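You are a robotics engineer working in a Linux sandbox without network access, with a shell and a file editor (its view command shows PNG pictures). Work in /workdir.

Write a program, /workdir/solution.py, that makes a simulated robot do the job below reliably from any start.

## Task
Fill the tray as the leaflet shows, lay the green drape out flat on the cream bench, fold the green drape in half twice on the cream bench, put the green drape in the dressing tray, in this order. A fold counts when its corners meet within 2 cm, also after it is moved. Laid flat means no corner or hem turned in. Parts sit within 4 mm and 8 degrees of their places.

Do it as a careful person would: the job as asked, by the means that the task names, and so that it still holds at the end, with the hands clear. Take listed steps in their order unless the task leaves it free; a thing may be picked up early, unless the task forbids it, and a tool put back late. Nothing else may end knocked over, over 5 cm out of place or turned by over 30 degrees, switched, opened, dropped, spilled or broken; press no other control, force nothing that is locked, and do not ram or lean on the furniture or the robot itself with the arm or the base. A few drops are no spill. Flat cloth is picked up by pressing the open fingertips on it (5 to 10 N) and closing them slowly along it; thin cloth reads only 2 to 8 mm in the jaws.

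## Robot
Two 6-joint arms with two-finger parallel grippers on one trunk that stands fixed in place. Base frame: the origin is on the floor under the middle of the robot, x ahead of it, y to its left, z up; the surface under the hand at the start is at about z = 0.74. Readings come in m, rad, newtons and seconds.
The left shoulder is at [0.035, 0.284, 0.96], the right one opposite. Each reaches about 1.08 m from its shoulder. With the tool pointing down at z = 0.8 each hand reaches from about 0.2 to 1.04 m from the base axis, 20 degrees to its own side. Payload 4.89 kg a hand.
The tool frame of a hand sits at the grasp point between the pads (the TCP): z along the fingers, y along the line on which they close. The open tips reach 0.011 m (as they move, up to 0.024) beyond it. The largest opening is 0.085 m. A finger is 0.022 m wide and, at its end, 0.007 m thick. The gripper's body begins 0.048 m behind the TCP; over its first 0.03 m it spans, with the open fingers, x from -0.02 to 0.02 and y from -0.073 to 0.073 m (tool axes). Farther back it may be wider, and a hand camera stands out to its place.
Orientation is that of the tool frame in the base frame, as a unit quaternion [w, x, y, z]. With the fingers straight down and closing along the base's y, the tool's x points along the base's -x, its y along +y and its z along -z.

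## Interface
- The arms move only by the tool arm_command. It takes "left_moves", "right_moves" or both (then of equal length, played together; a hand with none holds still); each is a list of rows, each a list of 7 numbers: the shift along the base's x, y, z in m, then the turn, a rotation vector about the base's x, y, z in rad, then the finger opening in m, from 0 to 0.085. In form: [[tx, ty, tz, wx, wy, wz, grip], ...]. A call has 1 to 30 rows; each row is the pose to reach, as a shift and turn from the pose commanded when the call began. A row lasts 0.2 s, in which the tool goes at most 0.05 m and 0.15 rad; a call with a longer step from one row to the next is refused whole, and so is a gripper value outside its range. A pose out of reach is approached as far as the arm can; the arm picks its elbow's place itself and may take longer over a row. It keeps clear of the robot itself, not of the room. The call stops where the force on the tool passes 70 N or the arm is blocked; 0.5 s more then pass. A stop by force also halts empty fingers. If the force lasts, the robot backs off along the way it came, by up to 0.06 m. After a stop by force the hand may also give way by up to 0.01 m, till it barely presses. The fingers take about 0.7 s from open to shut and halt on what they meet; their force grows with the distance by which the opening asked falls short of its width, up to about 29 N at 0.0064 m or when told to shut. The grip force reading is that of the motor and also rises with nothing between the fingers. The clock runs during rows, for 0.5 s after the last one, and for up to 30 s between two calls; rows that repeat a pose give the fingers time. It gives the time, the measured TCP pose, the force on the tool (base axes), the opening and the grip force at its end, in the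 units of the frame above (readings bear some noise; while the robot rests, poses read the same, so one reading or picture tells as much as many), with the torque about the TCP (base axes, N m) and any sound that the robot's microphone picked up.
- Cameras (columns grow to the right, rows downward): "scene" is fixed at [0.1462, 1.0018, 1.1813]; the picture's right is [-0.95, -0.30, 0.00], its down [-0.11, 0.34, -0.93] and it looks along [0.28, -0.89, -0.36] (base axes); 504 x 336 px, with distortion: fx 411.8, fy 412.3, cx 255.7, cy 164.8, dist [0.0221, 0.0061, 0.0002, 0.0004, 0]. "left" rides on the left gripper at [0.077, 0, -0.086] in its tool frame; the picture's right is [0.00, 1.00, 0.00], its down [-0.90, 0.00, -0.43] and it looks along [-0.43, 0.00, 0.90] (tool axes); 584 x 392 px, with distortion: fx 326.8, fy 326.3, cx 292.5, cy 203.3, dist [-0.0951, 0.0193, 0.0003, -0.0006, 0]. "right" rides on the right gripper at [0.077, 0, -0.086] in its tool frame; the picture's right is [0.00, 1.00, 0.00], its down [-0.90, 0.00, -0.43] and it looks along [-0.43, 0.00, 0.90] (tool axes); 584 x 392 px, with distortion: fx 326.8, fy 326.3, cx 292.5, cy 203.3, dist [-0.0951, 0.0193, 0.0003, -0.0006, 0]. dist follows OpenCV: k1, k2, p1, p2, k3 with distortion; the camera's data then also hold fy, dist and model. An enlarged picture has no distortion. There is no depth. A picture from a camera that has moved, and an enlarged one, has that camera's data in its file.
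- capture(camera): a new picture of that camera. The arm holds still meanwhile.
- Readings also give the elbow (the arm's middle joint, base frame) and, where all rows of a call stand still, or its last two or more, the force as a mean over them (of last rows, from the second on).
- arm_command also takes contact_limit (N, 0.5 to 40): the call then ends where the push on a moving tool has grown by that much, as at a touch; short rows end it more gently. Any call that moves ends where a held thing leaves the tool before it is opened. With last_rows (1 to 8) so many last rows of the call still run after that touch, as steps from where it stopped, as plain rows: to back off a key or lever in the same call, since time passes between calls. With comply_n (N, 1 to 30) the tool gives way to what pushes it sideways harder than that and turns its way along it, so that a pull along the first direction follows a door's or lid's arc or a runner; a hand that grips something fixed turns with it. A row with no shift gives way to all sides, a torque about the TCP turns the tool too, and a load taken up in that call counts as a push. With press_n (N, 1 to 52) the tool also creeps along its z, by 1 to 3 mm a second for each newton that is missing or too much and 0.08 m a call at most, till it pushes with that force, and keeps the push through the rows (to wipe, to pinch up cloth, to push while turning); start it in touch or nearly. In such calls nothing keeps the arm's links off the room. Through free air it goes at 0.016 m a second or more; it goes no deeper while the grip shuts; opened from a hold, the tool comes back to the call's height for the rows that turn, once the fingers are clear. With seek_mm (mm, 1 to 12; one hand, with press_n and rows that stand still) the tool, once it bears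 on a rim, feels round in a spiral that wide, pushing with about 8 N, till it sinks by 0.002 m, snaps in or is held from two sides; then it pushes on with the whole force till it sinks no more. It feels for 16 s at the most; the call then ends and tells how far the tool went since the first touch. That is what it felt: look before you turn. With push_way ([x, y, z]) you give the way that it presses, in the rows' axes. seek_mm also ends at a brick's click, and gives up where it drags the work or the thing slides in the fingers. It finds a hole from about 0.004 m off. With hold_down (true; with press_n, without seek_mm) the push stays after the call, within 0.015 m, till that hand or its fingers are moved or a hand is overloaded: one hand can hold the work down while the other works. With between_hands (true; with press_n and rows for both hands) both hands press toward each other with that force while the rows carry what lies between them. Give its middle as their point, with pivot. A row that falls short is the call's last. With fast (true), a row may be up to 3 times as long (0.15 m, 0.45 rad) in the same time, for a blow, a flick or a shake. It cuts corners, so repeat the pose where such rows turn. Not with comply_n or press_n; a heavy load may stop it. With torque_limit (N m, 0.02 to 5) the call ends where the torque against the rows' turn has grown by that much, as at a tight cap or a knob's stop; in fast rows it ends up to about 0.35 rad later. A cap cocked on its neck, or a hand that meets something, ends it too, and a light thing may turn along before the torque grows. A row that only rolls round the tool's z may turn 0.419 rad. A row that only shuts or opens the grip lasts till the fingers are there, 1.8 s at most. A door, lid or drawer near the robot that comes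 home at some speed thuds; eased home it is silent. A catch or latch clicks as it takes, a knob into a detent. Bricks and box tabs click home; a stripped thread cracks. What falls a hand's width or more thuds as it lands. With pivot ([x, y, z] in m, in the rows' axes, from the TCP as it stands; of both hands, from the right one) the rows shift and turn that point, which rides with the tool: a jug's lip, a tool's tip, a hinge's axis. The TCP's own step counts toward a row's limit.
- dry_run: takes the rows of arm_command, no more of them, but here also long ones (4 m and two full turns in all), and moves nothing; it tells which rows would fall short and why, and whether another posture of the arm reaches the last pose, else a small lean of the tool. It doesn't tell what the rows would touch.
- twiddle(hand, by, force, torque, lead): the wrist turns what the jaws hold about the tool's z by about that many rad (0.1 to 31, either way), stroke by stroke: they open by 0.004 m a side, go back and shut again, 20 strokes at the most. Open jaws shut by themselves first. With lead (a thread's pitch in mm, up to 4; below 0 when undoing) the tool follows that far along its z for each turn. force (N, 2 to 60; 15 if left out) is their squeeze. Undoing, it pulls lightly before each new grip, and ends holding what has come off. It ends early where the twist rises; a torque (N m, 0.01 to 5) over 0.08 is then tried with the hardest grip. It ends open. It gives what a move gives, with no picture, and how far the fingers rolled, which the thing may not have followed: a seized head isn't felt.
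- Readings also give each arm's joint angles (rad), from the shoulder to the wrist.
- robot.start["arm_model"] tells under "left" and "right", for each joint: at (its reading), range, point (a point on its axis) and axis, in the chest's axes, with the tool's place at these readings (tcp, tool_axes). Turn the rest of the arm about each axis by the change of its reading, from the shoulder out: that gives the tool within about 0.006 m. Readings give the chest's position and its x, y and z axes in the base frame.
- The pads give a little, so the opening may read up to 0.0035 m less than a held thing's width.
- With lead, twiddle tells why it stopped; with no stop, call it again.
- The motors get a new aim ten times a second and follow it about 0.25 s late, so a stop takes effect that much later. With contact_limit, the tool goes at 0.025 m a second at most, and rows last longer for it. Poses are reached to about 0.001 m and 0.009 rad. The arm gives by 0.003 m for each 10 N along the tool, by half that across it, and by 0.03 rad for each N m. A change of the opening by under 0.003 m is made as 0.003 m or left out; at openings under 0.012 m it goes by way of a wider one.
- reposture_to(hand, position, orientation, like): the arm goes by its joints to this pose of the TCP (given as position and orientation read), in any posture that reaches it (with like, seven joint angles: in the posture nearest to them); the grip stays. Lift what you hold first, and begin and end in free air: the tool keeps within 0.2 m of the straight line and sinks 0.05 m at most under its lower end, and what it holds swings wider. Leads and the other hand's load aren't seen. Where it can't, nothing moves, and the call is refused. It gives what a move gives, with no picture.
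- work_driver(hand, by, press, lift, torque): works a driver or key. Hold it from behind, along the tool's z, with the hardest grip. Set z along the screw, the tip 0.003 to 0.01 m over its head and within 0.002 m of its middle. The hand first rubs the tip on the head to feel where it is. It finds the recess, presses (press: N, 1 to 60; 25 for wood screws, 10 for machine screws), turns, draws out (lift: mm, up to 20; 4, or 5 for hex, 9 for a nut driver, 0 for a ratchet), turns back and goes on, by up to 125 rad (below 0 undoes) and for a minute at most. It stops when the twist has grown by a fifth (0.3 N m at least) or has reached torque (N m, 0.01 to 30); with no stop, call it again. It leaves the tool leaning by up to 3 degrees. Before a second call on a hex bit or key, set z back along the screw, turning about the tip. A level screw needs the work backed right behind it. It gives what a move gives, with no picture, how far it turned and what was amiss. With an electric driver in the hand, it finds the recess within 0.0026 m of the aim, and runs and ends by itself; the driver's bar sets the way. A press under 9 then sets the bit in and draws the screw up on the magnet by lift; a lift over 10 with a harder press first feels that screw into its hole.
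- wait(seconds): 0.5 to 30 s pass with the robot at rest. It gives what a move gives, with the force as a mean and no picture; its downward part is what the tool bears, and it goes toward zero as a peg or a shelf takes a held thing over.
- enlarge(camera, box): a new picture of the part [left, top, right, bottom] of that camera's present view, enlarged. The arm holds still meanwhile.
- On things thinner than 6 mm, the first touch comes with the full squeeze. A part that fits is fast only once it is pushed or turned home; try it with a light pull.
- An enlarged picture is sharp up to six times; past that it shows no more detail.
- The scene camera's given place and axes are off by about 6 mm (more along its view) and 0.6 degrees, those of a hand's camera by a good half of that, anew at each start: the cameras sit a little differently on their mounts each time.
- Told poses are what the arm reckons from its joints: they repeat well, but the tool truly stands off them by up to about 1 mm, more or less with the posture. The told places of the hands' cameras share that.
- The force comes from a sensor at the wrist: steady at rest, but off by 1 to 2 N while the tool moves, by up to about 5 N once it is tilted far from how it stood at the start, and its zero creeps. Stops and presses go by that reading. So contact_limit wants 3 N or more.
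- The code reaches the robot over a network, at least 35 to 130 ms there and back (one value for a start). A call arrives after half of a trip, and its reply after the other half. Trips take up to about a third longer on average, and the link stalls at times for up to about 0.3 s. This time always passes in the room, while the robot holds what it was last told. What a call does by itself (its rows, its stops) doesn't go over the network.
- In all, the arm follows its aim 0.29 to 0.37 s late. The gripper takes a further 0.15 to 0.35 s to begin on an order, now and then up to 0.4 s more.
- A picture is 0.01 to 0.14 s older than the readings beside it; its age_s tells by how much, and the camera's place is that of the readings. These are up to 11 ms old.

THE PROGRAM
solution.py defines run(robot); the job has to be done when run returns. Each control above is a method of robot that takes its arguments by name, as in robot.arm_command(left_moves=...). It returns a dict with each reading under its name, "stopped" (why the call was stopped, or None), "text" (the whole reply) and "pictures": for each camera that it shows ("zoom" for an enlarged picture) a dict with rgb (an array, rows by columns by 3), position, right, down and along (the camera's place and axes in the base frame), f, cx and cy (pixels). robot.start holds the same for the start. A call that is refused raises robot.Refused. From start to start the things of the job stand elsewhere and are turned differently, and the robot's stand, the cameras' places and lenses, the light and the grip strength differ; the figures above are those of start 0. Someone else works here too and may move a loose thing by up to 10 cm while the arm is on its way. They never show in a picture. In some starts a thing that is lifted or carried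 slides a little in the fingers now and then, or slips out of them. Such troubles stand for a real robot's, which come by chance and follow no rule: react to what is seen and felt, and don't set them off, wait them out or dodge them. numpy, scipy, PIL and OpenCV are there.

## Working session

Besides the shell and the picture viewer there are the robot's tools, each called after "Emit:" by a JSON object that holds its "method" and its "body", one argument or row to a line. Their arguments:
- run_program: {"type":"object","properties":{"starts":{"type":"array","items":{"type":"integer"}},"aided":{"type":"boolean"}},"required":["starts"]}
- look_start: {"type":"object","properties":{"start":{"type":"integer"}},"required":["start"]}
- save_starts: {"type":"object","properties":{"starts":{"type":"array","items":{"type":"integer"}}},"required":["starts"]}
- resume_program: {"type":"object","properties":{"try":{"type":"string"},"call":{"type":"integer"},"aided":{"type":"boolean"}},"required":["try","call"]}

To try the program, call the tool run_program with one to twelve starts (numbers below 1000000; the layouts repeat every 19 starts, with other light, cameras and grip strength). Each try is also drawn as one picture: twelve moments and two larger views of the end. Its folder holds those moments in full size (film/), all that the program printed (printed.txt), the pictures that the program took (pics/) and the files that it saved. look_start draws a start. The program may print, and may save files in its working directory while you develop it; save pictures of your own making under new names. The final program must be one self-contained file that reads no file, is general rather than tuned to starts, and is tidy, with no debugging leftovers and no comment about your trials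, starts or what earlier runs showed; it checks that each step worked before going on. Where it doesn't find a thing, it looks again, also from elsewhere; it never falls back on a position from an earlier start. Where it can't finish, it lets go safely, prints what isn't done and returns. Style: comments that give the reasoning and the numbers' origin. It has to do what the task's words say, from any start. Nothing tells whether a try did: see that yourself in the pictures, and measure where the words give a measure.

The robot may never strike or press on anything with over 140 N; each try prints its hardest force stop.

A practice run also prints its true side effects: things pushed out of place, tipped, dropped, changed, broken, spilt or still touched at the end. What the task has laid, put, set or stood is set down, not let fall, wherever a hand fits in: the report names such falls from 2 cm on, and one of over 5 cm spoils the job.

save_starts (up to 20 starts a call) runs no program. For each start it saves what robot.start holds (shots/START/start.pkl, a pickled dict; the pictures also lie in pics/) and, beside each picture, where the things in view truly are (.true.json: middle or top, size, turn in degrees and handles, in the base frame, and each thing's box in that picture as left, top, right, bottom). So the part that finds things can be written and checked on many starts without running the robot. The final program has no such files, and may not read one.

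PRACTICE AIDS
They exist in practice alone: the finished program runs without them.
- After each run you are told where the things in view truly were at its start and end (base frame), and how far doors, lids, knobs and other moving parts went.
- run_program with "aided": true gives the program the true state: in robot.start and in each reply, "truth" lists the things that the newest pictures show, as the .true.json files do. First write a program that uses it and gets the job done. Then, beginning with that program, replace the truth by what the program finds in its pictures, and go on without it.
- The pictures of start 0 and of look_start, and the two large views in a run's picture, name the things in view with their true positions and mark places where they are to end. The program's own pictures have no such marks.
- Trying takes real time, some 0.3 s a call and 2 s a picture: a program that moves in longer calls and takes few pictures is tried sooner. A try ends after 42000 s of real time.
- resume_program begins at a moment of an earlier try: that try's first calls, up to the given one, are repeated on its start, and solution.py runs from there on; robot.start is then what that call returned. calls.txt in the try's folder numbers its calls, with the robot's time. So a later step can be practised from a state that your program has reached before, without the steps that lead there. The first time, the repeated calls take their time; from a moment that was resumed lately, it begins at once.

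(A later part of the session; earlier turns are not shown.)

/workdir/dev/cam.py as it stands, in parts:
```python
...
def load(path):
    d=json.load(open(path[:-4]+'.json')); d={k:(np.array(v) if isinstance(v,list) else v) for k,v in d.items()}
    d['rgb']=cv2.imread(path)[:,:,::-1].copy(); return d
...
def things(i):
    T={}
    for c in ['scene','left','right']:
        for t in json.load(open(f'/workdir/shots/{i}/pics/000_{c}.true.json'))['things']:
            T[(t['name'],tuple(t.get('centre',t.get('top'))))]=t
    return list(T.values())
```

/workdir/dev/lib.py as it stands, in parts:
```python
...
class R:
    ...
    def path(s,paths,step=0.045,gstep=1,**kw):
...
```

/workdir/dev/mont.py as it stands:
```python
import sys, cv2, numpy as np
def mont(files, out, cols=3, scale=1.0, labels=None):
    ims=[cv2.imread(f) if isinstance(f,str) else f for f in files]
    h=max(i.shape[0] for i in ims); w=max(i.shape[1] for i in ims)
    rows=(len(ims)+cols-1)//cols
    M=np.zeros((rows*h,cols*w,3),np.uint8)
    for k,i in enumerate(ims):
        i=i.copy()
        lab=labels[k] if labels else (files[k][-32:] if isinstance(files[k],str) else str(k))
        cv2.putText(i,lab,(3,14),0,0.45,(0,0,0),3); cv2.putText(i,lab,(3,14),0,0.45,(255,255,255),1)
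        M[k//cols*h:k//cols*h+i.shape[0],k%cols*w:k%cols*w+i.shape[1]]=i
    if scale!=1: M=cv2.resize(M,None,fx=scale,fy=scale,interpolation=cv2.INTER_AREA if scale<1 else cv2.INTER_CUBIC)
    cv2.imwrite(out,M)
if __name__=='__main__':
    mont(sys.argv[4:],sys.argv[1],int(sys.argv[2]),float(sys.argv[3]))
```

```bash
cd /workdir; rm -f out/a.png; python3 dev/mont.py out/a.png 6 0.7 runs/009_*/top*.png runs/011_*/top*.png; sed -n '/^def run/,$p' runs/011_start8/solution.py; cat runs/011_start8/printed.txt
```

```text
def run(robot):
    b=R(robot); b.c=np.array(truth(robot.start,'cream bench')[0]['top'][:2]); front=b.c[0]-0.365; cy=b.c[1]
    box=(front-0.02,front+0.6,cy-0.15,cy+0.6)
    d=drape(robot.start); A=np.array(d['own_corners'][1][:2])
    b.path({'left':[(P(A,0.95),ori(0))],'right':[([0.45,-0.15,1.15],ori(0))]})
    T=Top(b.cap('left'),box); A,e1,e2,i=T.corner_near(A); u=unit(e1+e2)
    ya=grab(b,'left',A+0.036*u,ang(u),inward=u)
    if b.w('left')<0.001: return
    dr=dirv(65); endA=np.array([front+0.12,cy+0.07])+dr*0.43
    b.go('left',P(b.pos('left'),0.95),step=0.03)
    lay2(b,{'left':endA},{'left':65},dr,0.47,0.56,0.09)
    pic=b.view('right',[front-0.06,cy+0.02],1.2,yaw=30,tag='kite'); T=Top(pic,box)
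    i=np.argmax(np.linalg.norm(T.pts-endA,axis=1)); C=T.at(i)
    j=i+110; t=unit(T.at(j+20)-T.at(j-20)); n=np.array([-t[1],t[0]]); Q=T.at(j)+0.016*n
    yq=grab(b,'right',Q,ang(n),inward=n)
    if b.w('right')<0.001: return
    span=np.linalg.norm(b.pos('left')-b.pos('right')); turn=wrap(-75-ang(Q-endA))
    q=np.array([front+0.39,cy+0.06]); ends={'left':q+span*dirv(105),'right':q}
    b.path({h:[(P(b.pos(h),0.92),)] for h in ends},step=0.03)
    lay2(b,ends,{'left':65+turn,'right':yq+turn},dirv(15),0.30,0.38,0.05,most=0.45)
    b.go('right',None,None,0.05); b.go('right',P(b.pos('right'),0.9))
    pic=b.view('right',[front-0.06,cy+0.1],1.2,yaw=20,tag='AQ'); T=Top(pic,box)
    D,e1,e2,i=T.corner_near(T.pts[np.argmin(T.pts@dirv(15))]); u=unit(e1+e2)
    G=D+0.036*u
    yd=grab(b,'right',G,ang(u),inward=u)
    if b.w('right')<0.001: return
    span=min(0.28,np.linalg.norm(b.pos('left')-b.pos('right')))
    ends={'left':np.array([front+0.38,cy+0.08+span]),'right':np.array([front+0.38,cy+0.08])}
    b.path({h:[(P(b.pos(h),0.92),)] for h in ends},step=0.03)
    lay2(b,ends,{'left':45,'right':wrap(yd+(ang(G-b.pos('left')[:2])*-1-90))},dirv(0),0.34,0.44,0.03,most=0.36)
    b.cap('left'); b.cap('right')
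    b.path({h:[(None,None,0.05)] for h in ends},gstep=0.015)
    b.path({h:[(P(b.pos(h),0.9),)] for h in ends})
    b.go('right',[0.5,-0.2,1.15],ori(0))
    b.view('left',[front+0.08,cy+0.26],1.3,tag='flat'); b.rep('end')
stopped stopped in row 9 (left hand): the held thing left the tool; the commanded pose is now the 
  pinch left 42 0 op 0.046 rows 12 ['6N/36', '9N/18', '8N/-11'] -> 0.0173 2.5 t 16.0
  kite [[0.654, 0.198, 0.747], [0.757, 0.454, 0.783], [0.626, 0.247, 0.741], [0.665, 0.044, 0.741]] 0.4
  pinch right -25 0 op 0.046 rows 12 ['9N/-9'] -> 0.0035 8.4 t 38.5
  taut 0.352 -> 0.389 True [-0.1, -3.1, 0.2] [-0.7, 3.1, -0.2] 0.0024 0.0035
  AQ [[0.54, 0.229, 0.741], [0.739, 0.426, 0.753], [0.637, 0.183, 0.746], [0.839, 0.054, 0.741]] 0.51
  pinch right 7 0 op 0.046 rows 12 ['9N/-4'] -> 0.0029 9.4 t 66.0
SHORT right 0.006 []
  taut 0.276 -> 0.293 True [-1.1, -1.2, 0.1] [-0.2, 1.3, -0.3] 0.0024 0.0029
  flat [[0.799, 0.081, 0.765], [0.824, 0.391, 0.742], [0.514, 0.448, 0.741], [0.535, 0.066, 0.763]] 0.84
end t 87.9 real 887 | [0.6146, 0.281, 1.214] F[-0.6, 0.2, 0.3] w0.0851 | [0.5004, -0.1997, 1.1449] F[0.1, 0.4, -0.5] w0.0504
```

View /workdir/out/a.png

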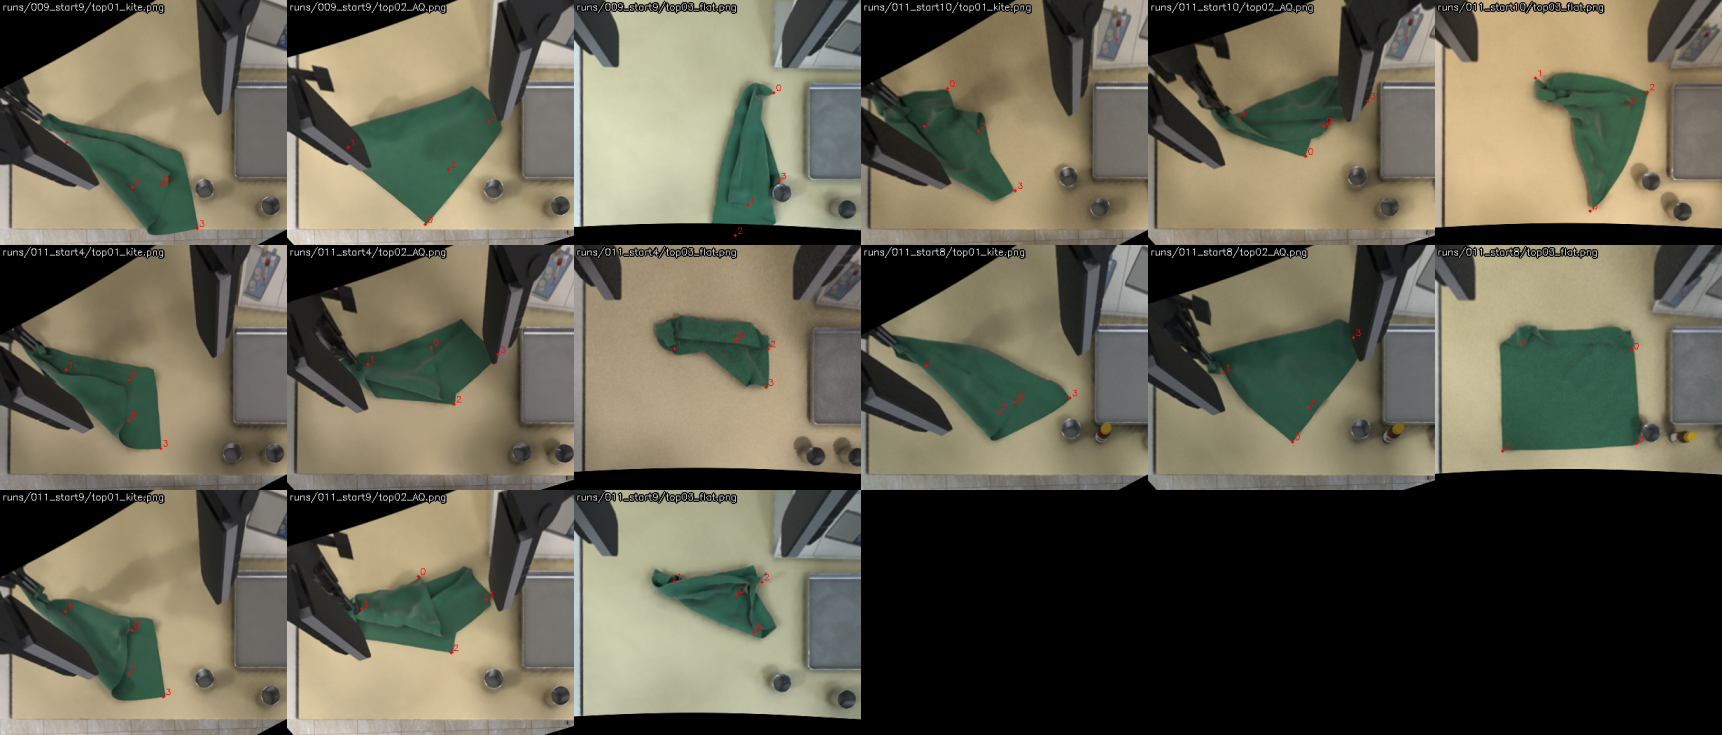

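```bash
cd /workdir; grep -h -i -E "short|refus|stopped" runs/*/printed.txt | cut -c1-330 | sed 's/[0-9]\+/N/g' | sort | uniq -c | sort -rn | head -20; head -30 runs/024_start8/calls.txt | cut -c1-200; grep -l dry_run runs/*/calls.txt; grep -h -A3 -i "dry" runs/017*/printed.txt runs/016*/printed.txt | cut -c1-400 | head -30; python3 - <<'E'
import pickle
s=pickle.load(open('/workdir/shots/8/start.pkl','rb')); print(s.keys()); print({k:(v if k!='rgb' else v.shape) for k,v in s['pictures']['left'].items()})
E
```

```text
     28 SHORT right N.N []
      9 stopped stopped in row N (right hand): the force on the tool changed by as muc
      5 [N.N N.N ] N N right hand : row N, N (row N: joint N at its end (N is at the shoulder); short by N.N m and N.N rad; no clear posture reaches the 
      4 stopped stopped in row N (left hand): the held thing left the tool; the commanded pose is now the 
      4 SHORT left N.N []
      3 [N.N N.N ] N N left hand : row N (row N: the arm would meet the other arm; short by N.N m and N.N rad; another posture of the arm reaches the last 
      3 -N left hand would fall short: row N (row N: the arm would meet the robot's body; short by N.N m and N.N rad; no clear posture reaches the last pose from here; it does with the tool turned by [N.N, -N.N, N.N] rad about the base axes)
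      2 [N.N N.N] N N left hand : row N (row N: the arm would meet the other arm; short by N.N m and N.N rad; another posture of the arm reaches the last 
      2 [N.N N.N ] N N left hand : row N, N (row N: joint N at its end (N is at the shoulder); short by N.N m and N.N rad; no clear posture reaches the l
      2 [N.N N.N ] N N left hand : row N, N (row N: joint N at its end (N is at the shoulder); short by N.N m and N.N rad; another posture of the arm rea
      2 SHORT right N.N ['left hand out of reach, approached as far as the arm can: row N (row N: joint N at its end (N is at the shoulder); short by N.N m and N.N rad)']
      2 SHORT left N.N ['left hand out of reach, approached as far as the arm can: row N (row N: joint N at its end (N is at the shoulder); short by N.N m and N.N rad)']
      2 N.N N.N N.N left hand : row N (row N: the arm would meet the robot's body; short by N.N m and N.N rad; no clear posture reaches the last pose  left hand : row N (row N: the arm would meet the robot's body; short by N.N m and N.N rad; no clear posture reaches the last pose 
      1 stopped stopped in row N (right hand): the held thing left the tool; the commanded pose is now the
      1 stopped stopped in row N (right hand): the held thing left the tool; the comma
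      1 stopped stopped in row N (left hand): the held thing left the tool; the commanded pose is now the
      1 stopped stopped in row N (left hand): the force on the tool changed by as much as was asked; the commanded pose now lies on the row's line, as far along as the tool got
      1 dict_keys(['stopped', 'text', 'time', 'left_position', 'left_orientation', 'left_ft_force', 'left_ft_torque', 'left_grip_width', 'left_grip_force', 'left_joint angles', 'left_elbow', 'right_position', 'right_orientation', 'right_ft_force', 'right_ft_torque', 'right_grip_width', 'right_grip_force', 'right_joint angles', 'right_el
      1 [N.N N.N] N N right hand : row N (row N: the arm would meet the other arm; short by N.N m and N.N rad; another posture of the arm reaches the last
      1 [N.N N.N] N N left hand : row N, N (row N: joint N at its end (N is at the shoulder); short by N.N m and N.N rad; no clear posture reaches the l
1 2.5 s arm_command
2 2.5 s capture
3 4.9 s arm_command
4 6.4 s arm_command
5 7.5 s arm_command
6 8.3 s arm_command
7 9.4 s arm_command
8 11.0 s arm_command
9 12.1 s arm_command
10 16.0 s arm_command
11 18.1 s arm_command
12 20.7 s arm_command
13 22.2 s arm_command
14 27.2 s arm_command
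15 29.1 s arm_command
16 29.1 s capture
17 32.1 s arm_command
18 33.7 s arm_command
19 34.7 s arm_command
20 38.5 s arm_command
21 40.3 s arm_command
22 43.2 s arm_command
23 45.7 s arm_command
24 49.6 s arm_command
25 51.2 s arm_command
26 52.5 s arm_command
27 55.3 s arm_command
28 55.4 s capture
29 58.1 s arm_command
30 59.5 s arm_command
runs/015_start8/calls.txt
runs/017_start8/calls.txt
dict_keys(['stopped', 'text', 'time', 'left_position', 'left_orientation', 'left_ft_force', 'left_ft_torque', 'left_grip_width', 'left_grip_force', 'left_joint angles', 'left_elbow', 'right_position', 'right_orientation', 'right_ft_force', 'right_ft_torque', 'right_grip_width', 'right_grip_force', 'right_joint angles', 'right_elbow', 'chest position', 'chest axes', 'pictures', 'arm_model'])
{'position': array([0.4979, 0.1655, 1.1234]), 'right': array([ 1.4e-03,  1.0e+00, -1.0e-04]), 'down': array([ 0.9024, -0.0011,  0.4308]), 'along': array([ 4.308e-01, -7.000e-04, -9.024e-01]), 'f': 326.8, 'cx': 292.5, 'cy': 203.3, 'fy': 326.3, 'dist': array([-0.0951,  0.0193,  0.0003, -0.0006,  0.    ]), 'model': 'radial', 'age_s': 0.037, 'rgb': (392, 584, 3)}
```

```bash
cd /workdir; grep -l "out of reach" runs/*/printed.txt; grep -h -B3 -A6 "out of reach" runs/*/printed.txt | cut -c1-420 | head -30; grep -h "held thing" runs/*/printed.txt | head -3; cat runs/017*/printed.txt | cut -c1-260 | head -14; grep -n "dry" runs/017*/solution.py | cut -c1-300
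```

```text
runs/013_start8/printed.txt
runs/014_start8/printed.txt
  begin [[0.855, 0.056, 0.741], [0.85, 0.445, 0.758], [0.468, 0.443, 0.741], [0.464, 0.072, 0.743]] 0.98
SHORT left 0.049 ['left hand out of reach, approached as far as the arm can: row 21 (row 21: joint 6 at its end (1 is at the shoulder); short by 0.008 m and 0.07 rad)']
SHORT right 0.042 ['left hand out of reach, approached as far as the arm can: row 21 (row 21: joint 6 at its end (1 is at the shoulder); short by 0.008 m and 0.07 rad)']
  pinch {'left': (-170, 0, ['0N/47', '1N/128', '1N/-13', '0N/55'], 0.0), 'right': (0, 16, ['0N/-95', '-0N/-105', '0N/-107', '-0N/-61'], 0.0)} close 9.4 s t 174.1 real 93
SHORT left 0.355 ['left hand out of reach, approached as far as the arm can: row 1 (row 1: joint 6 at its end (1 is at the shoulder); short by 0.022 m and 0.052 rad)']
SHORT right 0.325 ['left hand out of reach, approached as far as the arm can: row 1 (row 1: joint 6 at its end (1 is at the shoulder); short by 0.022 m and 0.052 rad)']
over t 175.3 real 103 | [0.8342, 0.4058, 0.7651] F[-1.2, -0.5, 7.1] w0.0 | [0.8371, 0.0885, 0.7812] F[-0.4, 0.6, -0.3] w0.0
SHORT left 0.356 []
SHORT right 0.325 []
SHORT left 0.354 []
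SHORT right 0.325 []
SHORT right 0.325 []
--
  File "solution.py", line 72, in path
    elif err>0.012: raise RuntimeError(('SHORT',h,round(err,3),[l for l in s.last['text'].split('\n') if 'short' in l]))
                    ^^^^^^^^^^^^^^^^^^^^^^^^^^^^^^^^^^^^^^^^^^^^^^^^^^^^^^^^^^^^^^^^^^^^^^^^^^^^^^^^^^^^^^^^^^^^^^^^^^^^
RuntimeError: ('SHORT', 'left', np.float64(0.056), ["left hand out of reach, approached as far as the arm can: row 14 (row 14: the arm would meet the robot's body; short by 0.026 m and 0.052 rad)"])
stopped stopped in row 5 (right hand): the held thing left the tool; the comma
stopped stopped in row 7 (left hand): the held thing left the tool; the commanded pose is now the 
stopped stopped in row 10 (left hand): the held thing left the tool; the commanded pose is now the
[0.47 0.15] 180 0 ok
[0.47 0.15] 165 0 ok
[0.47 0.15] 150 0 ok
[0.47 0.15] 0 0 left hand : row 2 (row 2: the arm would meet the other arm; short by 0.053 m and 0.0 rad; another posture of the arm reaches the last 
[0.47 0.15] 0 15 ok
[0.47 0.15] 15 0 right hand : row 2 (row 2: the arm would meet the other arm; short by 0.006 m and 0.0 rad; another posture of the arm reaches the last
[0.47 0.15] 15 15 ok
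[0.47 0.15] 30 0 ok
[0.47 0.3 ] 180 0 ok
[0.47 0.3 ] 165 0 ok
[0.47 0.3 ] 150 0 ok
[0.47 0.3 ] 0 0 left hand : row 1, 2 (row 1: joint 6 at its end (1 is at the shoulder); short by 0.008 m and 0.209 rad; another posture of the arm rea
[0.47 0.3 ] 0 15 left hand : row 1, 2 (row 1: joint 6 at its end (1 is at the shoulder); short by 0.007 m and 0.209 rad; another posture of the arm rea
[0.47 0.3 ] 15 0 left hand : row 2 (row 2: the arm would meet the other arm; short by 0.059 m and 0.0 rad; another posture of the arm reaches the last 
242:def dry(b,h,p,r):
243:    o=b.r.dry_run(**{h+'_moves':[[*map(float,p-b.pos(h)),*map(float,(r*b.rot(h).inv()).as_rotvec()),float(b.g[h])]]})
245:def dry2(b,tg):
247:    t=b.r.dry_run(**a)['text']; return 'ok' if 'every row' in t and 'short' not in t else t[:150].replace('would fall short','')
256:            r=dry2(b,tg); print(m,a,t,r)
261:          print(x,y,z,dry2(b,{'left':[(P([x,y+0.35],z),ori(-90))],'right':[(P([x,y],z),ori(90))]}),dry2(b,{'left':[(P([x,y+0.35],z),ori(0))],'right':[(P([x,y],z),ori(0))]}))
```

```bash
mkdir -p /workdir/src; cd /workdir; cat > src/10_core.py <<'E'
"""Fill the dressing tray, spread the green drape, fold it twice and put it in the tray.

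Everything is found with the two hand cameras; the scene camera stands too far off.
Lengths are in metres, angles in degrees, places in the robot's base frame.
"""
import re
from collections import namedtuple

import cv2
import numpy as np
from scipy.ndimage import gaussian_filter1d
from scipy.optimize import least_squares
from scipy.spatial.transform import Rotation

HANDS = ('left', 'right')
BENCH = 0.74                # height of the bench top
OPEN = 0.085                # widest opening of the fingers
TIP = 0.023                 # the nearly shut fingertips reach this far beyond the TCP
HALF_FINGER = 0.011
CAMERA = np.array([0.077, 0, -0.086])       # a hand camera's place in the tool frame
CAMERA_PITCH = 25.4                         # it looks this much ahead of the fingers


class Snag(Exception):
    """A step did not go as planned: look again and try anew."""


class GiveUp(Exception):
    """The job cannot be finished."""


# ---------------------------------------------------------------- geometry

def unit(v):
    return np.asarray(v, float) / np.linalg.norm(v)


def heading(v):
    return np.degrees(np.arctan2(v[1], v[0]))


def toward(angle):
    return np.array([np.cos(np.radians(angle)), np.sin(np.radians(angle))])


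def turned(v, angle):
    c, s = toward(angle)
    return np.asarray(v, float) @ np.array([[c, s], [-s, c]])


def distance(a, b):
    return np.linalg.norm(np.subtract(a, b), axis=-1)


def wrapped(angle):
    return (angle + 180) % 360 - 180


def off_segment(points, a, b):
    """How far points lie from the stretch between a and b."""
    along = np.clip((points - a) @ (b - a) / max((b - a) @ (b - a), 1e-9), 0, 1)
    return distance(points, a + np.multiply.outer(along, b - a))


# A pose is [x, y, z, yaw, tilt x, tilt y, opening]. At yaw 0 the fingers close along y and
# the camera is on the robot's side; the tilt is the way in which the fingertips lean.
# Blending these numbers never turns the wrist the long way round, past its stop.
YAW, TILT, GRIP = 3, slice(4, 6), 6
FINGERS_DOWN = Rotation.from_quat([0, 1, 0, 0])


def pose(xy, z, yaw=0, tilt=(0, 0), grip=0):
    return np.array([xy[0], xy[1], z, yaw, tilt[0], tilt[1], grip], float)


def changed(p, xy=None, z=None, rise=0, grip=None):
    return pose(p[:2] if xy is None else xy, (p[2] if z is None else z) + rise, p[YAW], p[TILT],
                p[GRIP] if grip is None else grip)


def attitude(p):
    lean = Rotation.from_rotvec(np.radians([p[5], -p[4], 0]))
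    return lean * Rotation.from_euler('z', p[YAW], degrees=True) * FINGERS_DOWN


# From the arm model: each arm's first axis, 0.242 from the TCP back to the wrist, and the
# wrist's two offsets. Upper arm and forearm span 0.817; 0.80 keeps the elbow a little bent.
ARM_BASE = {'left': np.array([0.06, 0.42, 0.96]), 'right': np.array([0.06, -0.42, 0.96])}


def reachable(hand, p):
    fingers = attitude(p).apply([0, 0, 1])
    wrist = p[:3] - 0.242 * fingers - ARM_BASE[hand]
    aside = np.degrees(np.arcsin(min(1, 0.134 / np.hypot(*wrist[:2]))))
    normal = np.append(toward(heading(wrist) + 90 + (aside if hand == 'left' else -aside)), 0)
    span = wrist + 0.1 * unit(np.cross(normal, fingers))
    return np.linalg.norm(span - normal * (span @ normal)) < 0.80


def leaned(hand, p):
    """The pose, with the fingers leaning outward as far as the reach demands."""
    outward = unit(p[:2] - ARM_BASE[hand][:2])
    for lean in range(0, 71, 2):
        q = pose(p, p[2], p[YAW], p[TILT] + lean * outward, p[GRIP])
        if reachable(hand, q):
            return q
    raise Snag(f'{np.round(p[:3], 2)} is out of reach of the {hand} hand')


def fingertips(p):
    """Midway between the fingertips, at the height of their lowest edge."""
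    axes = attitude(p)
    return p[:3] + axes.apply([0, 0, TIP]) - [0, 0, HALF_FINGER * abs(axes.apply([1, 0, 0])[2])]


def by_tips(p):
    """The pose that has its fingertips where p has its TCP."""
    q = p.copy()
    q[:3] += p[:3] - fingertips(p)
    return q


# ---------------------------------------------------------------- the arms

class Arms:
    """Moves the hands through absolute poses and keeps the latest readings."""

    def __init__(self, robot):
        self.robot = robot
        self.state = robot.start
        self.aim = {hand: self.measured(hand) for hand in HANDS}

    def width(self, hand):
        return self.state[hand + '_grip_width']

    def load(self, hand):
        return np.array([self.state[hand + '_ft_force'], self.state[hand + '_ft_torque']])

    def measured(self, hand):
        w, *vector = self.state[hand + '_orientation']
        axes = Rotation.from_quat([*vector, w])
        fingers = axes.apply([0, 0, 1])
        tilt = np.degrees(np.arccos(np.clip(-fingers[2], -1, 1))) * toward(heading(fingers))
        upright = (attitude(pose((0, 0), 0, 0, tilt)) * FINGERS_DOWN.inv()).inv() * axes
        place = self.state[hand + '_position']
        return pose(place, place[2], heading(upright.apply([-1, 0, 0])), tilt,
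                    min(OPEN, self.width(hand)))

    def _rows(self, paths, step, turn=0.14):
        """Cut the legs of the paths, which run in step, into rows that the robot accepts."""
        legs = np.array([[self.aim[h]] + [leaned(h, p) for p in paths[h]] for h in paths])
        rows = []
        for a, b in zip(legs.swapaxes(0, 1), legs.swapaxes(0, 1)[1:]):
            swing = np.radians(np.linalg.norm((b - a)[:, YAW:GRIP], axis=1).max())
            count = max(distance(a[:, :3], b[:, :3]).max() / step, swing / turn, 1)
            rows += list(np.linspace(a, b, int(np.ceil(count - 1e-6)) + 1)[1:])
        return np.array(rows)

    def _relative(self, hands, rows):
        moves = {}
        for i, hand in enumerate(hands):
            now = self.aim[hand]
            moves[hand + '_moves'] = [
                [*(p[:3] - now[:3]).tolist(),
                 *(attitude(p) * attitude(now).inv()).as_rotvec().tolist(),
                 float(np.clip(p[GRIP], 0, OPEN))] for p in rows[:, i]]
        return moves

    def can(self, paths):
        """Whether the arms can follow these paths without meeting a stop or each other."""
        try:
            rows = self._rows(paths, step=0.3, turn=0.8)
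            return 'short' not in self.robot.dry_run(**self._relative(paths, rows))['text']
        except (Snag, self.robot.Refused):
            return False

    def move(self, paths, step=0.045, hold=None, **options):
        """Follow the paths, `step` a row. True if a touch (contact_limit) ended the move.

        `hold` is the least opening that still means that the load is in the fingers."""
        rows = self._rows(paths, step)
        while len(rows):
            part, rows = rows[:30], rows[30:]
            self.state = self.robot.arm_command(**self._relative(paths, part), **options)
            stop = self.state['stopped']
            short = re.search(r'out of reach.*?row (\d+)', self.state['text'])
            for i, hand in enumerate(paths):
                self.aim[hand] = part[int(short[1]) - 1 if short else -1, i].copy()
                if not short:
                    self._settle(hand, bool(stop) or 'press_n' in options)
            if short:
                self._step_back(paths)
                raise Snag('an arm cannot get there')
            if hold is not None and min(map(self.width, paths)) < hold:
                raise Snag('the load slipped out of the fingers')
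            if stop and 'left the tool' in stop:
                # Cloth that settles in the jaws is taken for a lost load: carry on from there.
                done = int(re.search(r'row (\d+)', stop)[1])
                rest = np.concatenate([part[min(done, len(part) - 1):], rows])
                rows = self._rows({h: rest[:, i] for i, h in enumerate(paths)}, 0.045)
            elif stop and 'as much as was asked' in stop:
                return True
            elif stop and 'seek_mm' not in options:
                raise Snag('the arm was stopped: ' + stop)
        return False

    def _settle(self, hand, interrupted):
        """After a stop or a press the robot aims at where it is, not at the last row."""
        aim, real = self.aim[hand], self.measured(hand)
        if interrupted or distance(aim[:3], real[:3]) > 0.0015:
            aim[:3] = real[:3]
        if (attitude(aim) * attitude(real).inv()).magnitude() > 0.012:
            aim[:GRIP] = real[:GRIP]

    def _step_back(self, hands):
        """Bring an aim that is out of reach back to where the hand is."""
        back = np.array([[changed(self.measured(h), grip=self.aim[h][GRIP]) for h in hands]])
        self.state = self.robot.arm_command(**self._relative(hands, back), fast=True)
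        self.aim.update(zip(hands, back[0]))

    def go(self, hand, *poses, **options):
        return self.move({hand: poses}, **options)

    def rise(self, hands, height, **options):
        """Straight up to at least that height."""
        low = [h for h in hands if self.aim[h][2] < height - 0.002]
        if low:
            self.move({h: [changed(self.aim[h], z=height)] for h in low}, **options)

    def grip(self, hands, opening, rows=1, **options):
        self.move({h: [changed(self.aim[h], grip=g)
                       for g in np.linspace(self.aim[h][GRIP], opening, rows + 1)[1:]]
                   for h in hands}, **options)


# ---------------------------------------------------------------- the cameras

class Patch:
    """A picture laid onto a level plane; its first axis runs along x, its second along y."""

    def __init__(self, picture, low, high, z, pixel):
        self.low, self.pixel = np.asarray(low, float), pixel
        axes = [np.arange(a, b, pixel) for a, b in zip(low, high)]
        self.xy = np.stack(np.meshgrid(*axes, indexing='ij'), -1)
        where = picture.pixels(self.xy, z).astype(np.float32)
        self.rgb = cv2.remap(picture.rgb, where, None, cv2.INTER_LINEAR)
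        self.seen = cv2.remap(picture.clear, where, None, cv2.INTER_NEAREST) > 0
        # Red and blue against green, as logarithms: shade leaves them nearly as they are, and
        # taking away the bench's own values removes the colour cast. The 4 tames dark noise.
        logs = np.log(self.rgb + 4)
        self.tint = logs[..., ::2] - logs[..., 1:2] - picture.eye.bench_tint

    def like(self, colour):
        """1 where the colour (tint, and its spread) is seen, falling to 0 elsewhere."""
        tint, spread = colour
        return np.exp(-np.sum(((self.tint - tint) / spread) ** 4, -1)) * self.seen

    def outlines(self, mask):
        """The borders of a mask's blobs, largest first, each running anticlockwise."""
        found, _ = cv2.findContours(mask.astype(np.uint8), cv2.RETR_EXTERNAL, cv2.CHAIN_APPROX_NONE)
        found = sorted(found, key=cv2.contourArea, reverse=True)
        return [self.low + c[:, 0, ::-1] * self.pixel for c in found]


class Picture:
    def __init__(self, eye, shot, opening):
        self.eye, self.shot = eye, shot
        self.rgb = cv2.GaussianBlur(shot['rgb'].astype(np.float32), (0, 0), 0.6)
        # Blank out the robot's own fingers, a little generously. These are the columns
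        # (from the middle) and rows of one finger; its tip moves 2.65 px for each mm of opening.
        self.clear = np.ones(self.rgb.shape[:2], np.uint8)
        inner = 1325 * opening - 8
        finger = np.array([[inner, 246], [inner + 50, 246], [inner + 125, 325], [320, 345],
                           [320, 400], [inner + 15, 400], [inner, 320]])
        for side in (-1, 1):
            cv2.fillPoly(self.clear, [np.int32(finger * [side, 1] + [shot['cx'], 0])], 0)

    def place(self, mount=None):
        """The camera's true place and axes, given its error (turn, shift) on the mount."""
        mount = self.eye.mount if mount is None else mount
        axes = np.array([self.shot[k] for k in ('right', 'down', 'along')], float)
        return (self.shot['position'] + mount[3:] @ axes,
                Rotation.from_rotvec(mount[:3]).as_matrix() @ axes)

    def pixels(self, xy, z, mount=None):
        origin, axes = self.place(mount)
        local = (xy - origin[:2]) @ axes[:, :2].T + (z - origin[2]) * axes[:, 2]
        x, y = np.clip(np.moveaxis(local[..., :2] / np.maximum(local[..., 2:], 1e-3), -1, 0), -2, 2)
        k1, k2, p1, p2, k3 = self.shot['dist']
        r2 = x * x + y * y
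        radial = 1 + r2 * (k1 + r2 * (k2 + r2 * k3))
        u = x * radial + 2 * p1 * x * y + p2 * (r2 + 2 * x * x)
        v = y * radial + 2 * p2 * x * y + p1 * (r2 + 2 * y * y)
        return np.stack([self.shot['f'] * u + self.shot['cx'],
                         self.shot['fy'] * v + self.shot['cy']], -1)

    def around(self, xy, half, z, pixel):
        return Patch(self, np.subtract(xy, half), np.add(xy, half), z, pixel)


class Eye:
    """A hand's camera, with what has been learnt of its mount and its colour cast."""

    def __init__(self, arms, hand):
        self.arms, self.hand = arms, hand
        self.mount = np.zeros(6)
        self.bench_tint = np.zeros(2)

    def look(self):
        shot = self.arms.robot.capture(camera=self.hand)['pictures'][self.hand]
        return Picture(self, shot, self.arms.width(self.hand))

    def look_from(self, xy, z, yaw=0, pitch=0):
        """Take the camera to that place, with the fingers open, and look."""
        p = pose(xy, z, yaw, pitch * toward(yaw), OPEN)
        p[:3] -= attitude(p).apply(CAMERA)
        self.arms.go(self.hand, p)
        return self.look()

    def learn_cast(self, picture):
        """The bench is the commonest yellowish thing in the space where it can stand."""
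        self.bench_tint = np.zeros(2)
        patch = Patch(picture, (0.56, -0.55), (1.0, 0.5), BENCH, 0.005)
        tint = patch.tint[patch.seen]
        self.bench_tint = np.median(tint[(tint[:, 0] > -0.1) & (tint[:, 0] - tint[:, 1] > 0.22)], 0)

    def learn_mount(self, sightings, pattern, z):
        """Fit the mount to a rigid pattern that was seen from several sides.

        Each sighting is (picture, indices into the pattern, where they seemed to be).
        Gives the pattern's place and turn."""
        seen = [(pic, pattern[which], pic.pixels(xy, z)) for pic, which, xy in sightings]
        # The mount is off by about 0.35 degrees and 3.5 mm; a sighting by 0.3 px.
        doubt = np.array([0.006] * 3 + [0.0035] * 3 + [1, 1, 45])
        first = np.r_[np.zeros(6), np.mean(sightings[0][2] - seen[0][1], 0), 0]

        def misfit(v):
            errors = [pic.pixels(v[6:8] + turned(points, v[8]), z, v[:6]) - at
                      for pic, points, at in seen]
            return np.r_[np.concatenate(errors).ravel() / 0.3, (v - first) / doubt]

        fit = least_squares(misfit, first, x_scale=doubt, loss='soft_l1', f_scale=2)
        self.mount = fit.x[:6]
        return fit.x[6:8], fit.x[8]


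def band_pass(image, fine, coarse):
    image = image.astype(np.float32)
    return cv2.GaussianBlur(image, (0, 0), fine) - cv2.GaussianBlur(image, (0, 0), coarse)


def match_round(picture, guess, z, radius, depth, leeway, feature, hollow=False):
    """Find an upright cylinder, or a hole, whose top is at height z, to a fraction of a mm.

    Its outline as seen from this camera is matched to the edges of feature(patch).
    Gives its centre and the step that the feature makes across the outline."""
    pixel, half = 0.0003, radius + 0.014
    origin, _ = picture.place()
    grid = picture.around(guess, half, z, pixel).xy
    discs = []
    for below in np.linspace(0, depth, 6):
        shrink = (origin[2] - z) / (origin[2] - z + below)
        discs.append(distance(grid, origin[:2] + (guess - origin[:2]) * shrink) < radius * shrink)
    # A hole shows its wall, and its floor where top and bottom overlap; a solid shows its side.
    shape = discs[0] * (0.4 + 0.6 * discs[-1]) if hollow else np.any(discs, 0)
    kernel = band_pass(shape, 2, 6)
    patch = picture.around(guess, half + leeway, z, pixel)
    score = cv2.matchTemplate(feature(patch).astype(np.float32), kernel, cv2.TM_CCORR)
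    best = np.unravel_index(score.argmax(), score.shape)
    return patch.xy[best] + half, score.max() / np.sum(kernel * shape)
E
cat > dev/t5.py <<'E'
import sys; sys.path.insert(0,'dev')
exec(open('src/10_core.py').read())
from cam import load
from mont import mont
class E_: mount=np.zeros(6); bench_tint=np.zeros(2)
ims=[]
for f,w in (('005_start8/pics/002_right',.085),('005_start8/pics/018_right',.075),('005_start8/pics/022_right',.05),('005_start7/pics/054_right',.055),('005_start7/pics/080_right',.0316),('005_start7/pics/060_right',0)):
    p=Picture(E_,load(f'runs/{f}.png'),w); im=p.rgb[:,:,::-1].astype(np.uint8).copy()
    cs,_=cv2.findContours(1-p.clear,0,1); cv2.drawContours(im,cs,-1,(0,0,255),1); ims.append(im)
mont(ims,'out/a.png',3,0.9)
P=Patch(p,(0,0),(1,1),0,.01); o=P.outlines(distance(P.xy,(.5,.5))<.3)[0]; print(np.sum(o[:,0]*np.roll(o[:,1],-1)-o[:,1]*np.roll(o[:,0],-1)))
E
rm -f out/a.png; python3 dev/t5.py
```

```text
0.5448000000000005
```

View /workdir/out/a.png

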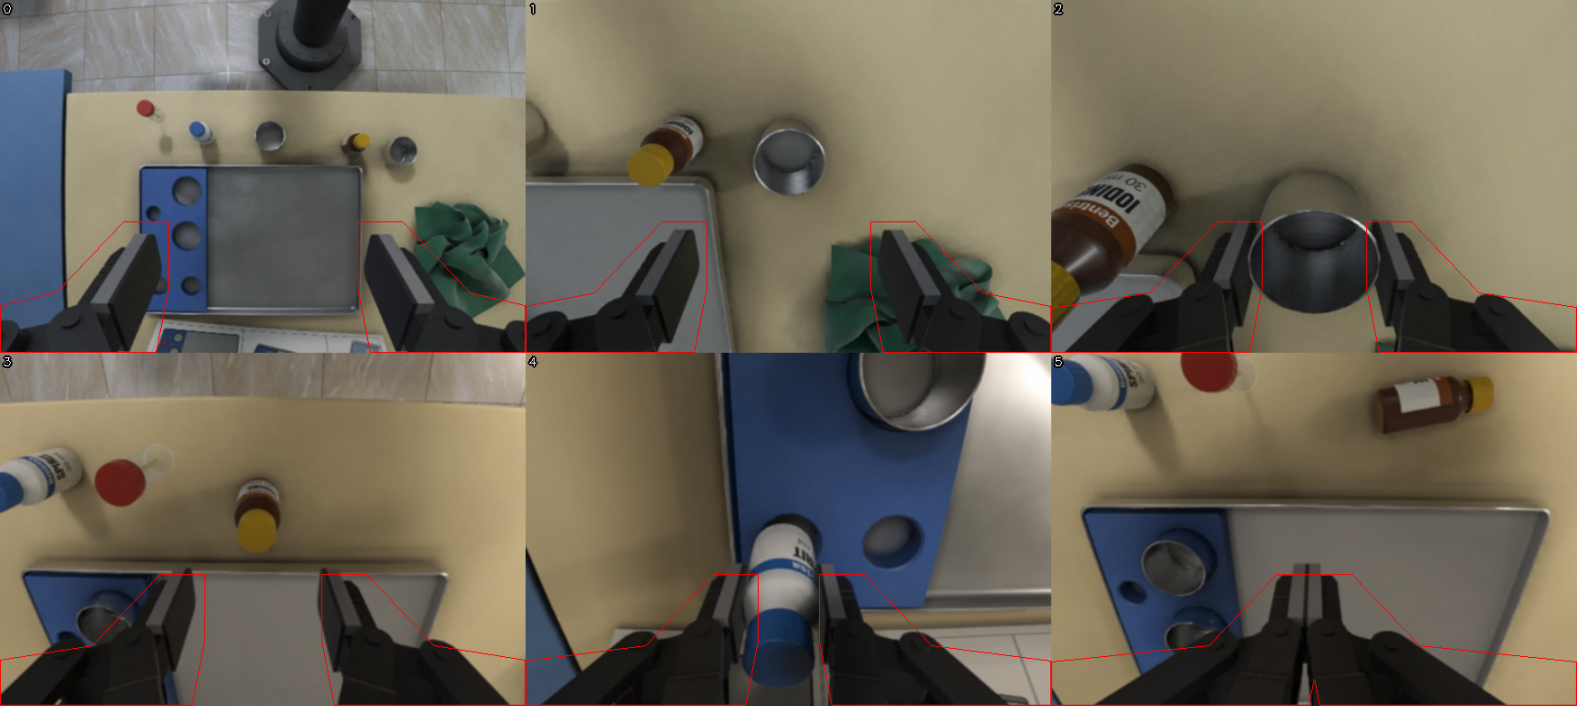

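```bash
cd /workdir; cat > src/20_parts.py <<'E'


# ---------------------------------------------------------------- the tray and the parts

# Colours as (tint, spread), with the bench at tint 0.
STEEL = (-0.08, 0.26), (0.25, 0.18)
INSERT_BLUE = (-0.41, 0.70), (0.18, 0.14)
CAP_BLUE = (-0.70, 0.74), (0.18, 0.25)
CAP_YELLOW = (0.15, -1.2), (0.22, 0.65)
CAP_RED = (1.0, 0.07), (0.4, 0.25)

# The tray is 0.27 by 0.40 and 0.022 high, with a floor 0.004 thick. Places in it are taken
# from its middle: the insert fills its right third, and the drape goes beside that.
TRAY_HALF = np.array([0.135, 0.2])
TRAY_TOP, TRAY_FLOOR = BENCH + 0.022, BENCH + 0.004
INSERT_MIDDLE, INSERT_SIZE = np.array([0, -0.135]), np.array([0.262, 0.122])
DRAPE_PLACE = np.array([0, 0.06])

# A part is recognised by its top: the colour, radius and depth of its cap, or a pot's inside.
# `grasp` is the TCP's height over its foot: the pads take the straight wall near the top.
Part = namedtuple('Part', 'name colour top_radius top_depth radius height grasp hole')
PARTS = [       # in the leaflet's order, each with the hole that the leaflet gives it
    Part('first gallipot', STEEL, 0.0255, 0, 0.025, 0.040, 0.042, (-0.0095, -0.1135)),
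    Part('second gallipot', STEEL, 0.0255, 0, 0.025, 0.040, 0.042, (-0.0895, -0.1135)),
    Part('iodine vial', CAP_YELLOW, 0.011, 0.012, 0.016, 0.078, 0.055, (0.0815, -0.1045)),
    Part('spirit vial', CAP_BLUE, 0.011, 0.012, 0.016, 0.078, 0.055, (0.0815, -0.1645)),
    Part('suture tube', CAP_RED, 0.013, 0.012, 0.013, 0.077, 0.055, (-0.048, -0.1715)),
]
HOLES = np.array([part.hole for part in PARTS])
HOVER = BENCH + 0.135       # a TCP at this height has its fingertips 35 mm over the vials


class Tray:
    def __init__(self, middle, yaw):
        self.middle, self.yaw = middle, yaw

    def at(self, xy):
        return self.middle + turned(xy, self.yaw)

    def gap(self, xy):
        """How far outside the tray's rim these points are; below 0 inside it."""
        return np.max(np.abs(turned(xy - self.middle, -self.yaw)) - TRAY_HALF, -1)


def find_insert(picture):
    """The tray's place to some 5 mm, from the outline of its blue insert."""
    patch = Patch(picture, (0.3, -0.75), (1.15, 0.1), TRAY_TOP, 0.002)
    mask = cv2.morphologyEx((patch.like(INSERT_BLUE) > 0.3).astype(np.uint8), cv2.MORPH_CLOSE,
                            np.ones((3, 3)))
    for outline in patch.outlines(mask)[:4]:
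        middle, size, angle = cv2.minAreaRect(outline.astype(np.float32))
        if np.abs(sorted(size, reverse=True) - INSERT_SIZE).max() < 0.025:
            yaw = (angle + (90 if size[0] > size[1] else 0)) % 180 - 90
            return Tray(middle - turned(INSERT_MIDDLE, yaw), yaw)
    return None


def find_hole(picture, part, guess, leeway):
    def not_insert(patch):
        blue = patch.rgb[..., 2] - patch.rgb[..., 0]
        return np.clip(1 - blue / max(np.percentile(blue, 70), 1), 0, 1)

    xy, step = match_round(picture, guess, TRAY_TOP, part.radius + 0.0012, TRAY_TOP - TRAY_FLOOR,
                           leeway, not_insert, hollow=True)
    return xy if step > 0.3 else None


def find_top(picture, part, guess, leeway, foot=BENCH):
    xy, step = match_round(picture, guess, foot + part.height, part.top_radius, part.top_depth,
                           leeway, lambda patch: patch.like(part.colour))
    return xy if step > 0.45 else None


def find_discs(patch, part, allowed):
    """Where a survey shows that part's top: a disc of its colour with none of it around."""
    reach = int((part.top_radius + 0.012) / patch.pixel)
    away = np.hypot(*np.mgrid[-reach:reach + 1, -reach:reach + 1]) * patch.pixel
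    disc, ring = away < part.top_radius - 0.001, away > part.top_radius + 0.004
    score = cv2.filter2D(patch.like(part.colour), -1, disc / disc.sum() - ring / ring.sum())
    score[~allowed] = 0
    found = []
    while score.max() > 0.55:
        found.append(patch.xy[np.unravel_index(score.argmax(), score.shape)])
        score[distance(patch.xy, found[-1]) < 0.04] = 0
    return found


def find_front(picture, guess_y):
    """The x of the bench's front edge: the nearest line behind which all is cream."""
    patch = Patch(picture, (0.3, guess_y - 0.25), (0.7, guess_y + 0.45), BENCH, 0.001)
    cream = patch.like(((0, 0), (0.08, 0.09))).sum(1) / np.maximum(patch.seen.sum(1), 1)
    rising = gaussian_filter1d(cream, 2, order=1)
    return patch.xy[np.argmax(rising > 0.6 * rising.max()) + 2, 0, 0]
E
cat > dev/t6.py <<'E'
import sys,time; sys.path.insert(0,'dev')
exec(open('src/10_core.py').read()+open('src/20_parts.py').read())
from cam import load,things
for s,hov in ((8,('018','036','054','074','092')),(7,('018','036','054','074','092'))):
    eye=Eye(None,'right'); L=lambda n,w=.085:Picture(eye,load(f'runs/005_start{s}/pics/{n}_right.png'),w)
    T=things(s); c=np.array([t for t in T if t['name']=='cream bench'][0]['top'][:2]); tr=c+[-.1,-.245]
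    sv=L('002'); eye.learn_cast(sv); print(eye.bench_tint)
    for n in ('002','007'):
        t=find_insert(L(n)); print(t and (t.middle-tr,t.yaw))
    t=Tray(tr+[.003,-.002],0); S=[]; t0=time.time()
    for n in ('007','009','012'):
        p=L(n); H=[find_hole(p,q,t.at(q.hole),.012) for q in PARTS]; w=[i for i in range(5) if H[i] is not None]
        print(n,[((h-tr-q.hole)*1000).round(1).tolist() for h,q in zip(H,PARTS) if h is not None]); S.append((p,w,np.array([H[i] for i in w])))
    m,y=eye.learn_mount(S,HOLES,TRAY_TOP); print('fit',(m-tr)*1000,y,np.degrees(eye.mount[:3]).round(2),(eye.mount[3:]*1000).round(1),time.time()-t0)
    for p,w,_ in S: print([((find_hole(p,q,t.at(q.hole),.012)-tr-q.hole)*1000).round(1).tolist() for q in PARTS])
    print('front',find_front(sv,tr[1])-(c[0]-.365)); t=Tray(m,y)
    for q in PARTS[1:]:
        pa=Patch(sv,(c[0]-.4,tr[1]-.4),(c[0]+.02,tr[1]+.5),BENCH+q.height,.0015)
        F=find_discs(pa,q,(t.gap(pa.xy)>0)&(pa.xy[...,0]>c[0]-.365)); tt=np.array([x['centre'][:2] for x in T if q.name.split()[1 if q.colour==STEEL else 0] in x['name']])
        print(q.name,[(min((f-x for x in tt),key=np.linalg.norm)*1000).round(1) for f in F])
    import glob
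    for f in sorted(glob.glob(f'runs/005_start{s}/pics/*_right.png')):
        p=Picture(eye,load(f),.06); cp=p.shot['position']
        for x in T:
            for q in PARTS[1:]:
                if q.name.split()[1 if q.colour==STEEL else 0] in x['name'] and distance(cp,np.r_[x['centre'][:2],.976]-[.077,0,0])<.004:
                    g=np.array(x['centre'][:2]); xy,st=match_round(p,g,BENCH+q.height,q.top_radius,q.top_depth,.015,lambda pa:pa.like(q.colour)); print(f[-13:],q.name,((xy-g)*1000).round(1),round(st,2))
E
python3 dev/t6.py
```

```text
[ 0.04975653 -0.20058632]
(array([-6.96182251e-08, -1.00001431e-03]), 0.0)
(array([-0.001, -0.002]), 0.0)
007 [[1.2, 1.3], [0.9, 1.6], [0.6, -0.8], [0.3, -1.4], [0.3, -1.1]]
009 [[2.4, 1.3], [2.1, 1.9], [1.8, -1.1], [1.5, -0.8], [-0.0, 0.4]]
012 [[0.6, 1.9], [0.6, 2.2], [-0.0, -0.2], [-0.3, -0.2], [-1.2, -0.8]]
fit [3.0928776  0.69807251] -0.9340936165870876 [ 0.08 -0.22 -0.15] [-0.4 -0.2  0.6] 0.4111478328704834
[[1.8, 1.9], [1.5, 2.5], [0.9, -0.2], [0.3, -0.5], [0.6, -0.2]]
[[1.8, 1.6], [1.5, 2.2], [0.9, -1.1], [0.6, -0.8], [-0.6, 1.0]]
[[1.5, 1.6], [1.5, 2.2], [0.6, -0.5], [0.3, -0.5], [-0.3, -0.8]]
front -0.00799999999999984
second gallipot [array([2.5, 2.5]), array([2.5, 1.5])]
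iodine vial [array([ 1.5, -0. ])]
spirit vial []
suture tube [array([2. , 2.5])]
018_right.png second gallipot [0.3 0.3] 0.82
035_right.png second gallipot [1.2 0.6] 0.72
052_right.png iodine vial [-0.3  0.3] 0.81
069_right.png spirit vial [5.4 0. ] 0.46
086_right.png suture tube [0.3 0.3] 0.6
[ 0.11174679 -0.27058172]
(array([-0.01300006, -0.00499998]), 0.0)
(array([-0.00500004, -0.00500001]), 0.0)
007 [[-1.5, -2.3], [-0.6, -2.0], [-3.9, -5.0], [-4.2, -4.1], [-1.5, -4.1]]
009 [[5.1, -2.6], [6.0, -2.3], [3.0, -4.7], [3.0, -3.8], [3.0, -2.0]]
012 [[-2.1, 3.7], [-1.5, 4.0], [-4.2, 1.9], [-4.2, 2.8], [-3.6, 2.2]]
fit [2.81010872 0.36000358] -0.766563351711493 [ 0.37 -0.34 -0.07] [ 1.7  1.4 -2.2] 0.34395313262939453
[[1.5, 1.0], [1.5, 1.3], [0.6, -1.1], [0.3, -1.1], [0.9, -1.1]]
[[1.8, 0.7], [1.5, 1.3], [0.6, -1.1], [0.6, -1.1], [-0.9, 0.4]]
[[1.5, 1.9], [1.5, 1.9], [0.6, -0.2], [0.6, -0.2], [-0.3, -0.8]]
front -0.009999999999999787
second gallipot [array([2.5, 4. ]), array([2.5, 2. ])]
iodine vial [array([-0. ,  0.5])]
spirit vial [array([-0.5,  2. ])]
suture tube [array([1., 1.])]
018_right.png second gallipot [0.6 0.3] 0.77
036_right.png second gallipot [ 0.9 -0.6] 0.78
054_right.png iodine vial [-0.3 -0.6] 0.78
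074_right.png spirit vial [ 4.5 -0.9] 0.44
092_right.png suture tube [-0.  -0.9] 0.58
```

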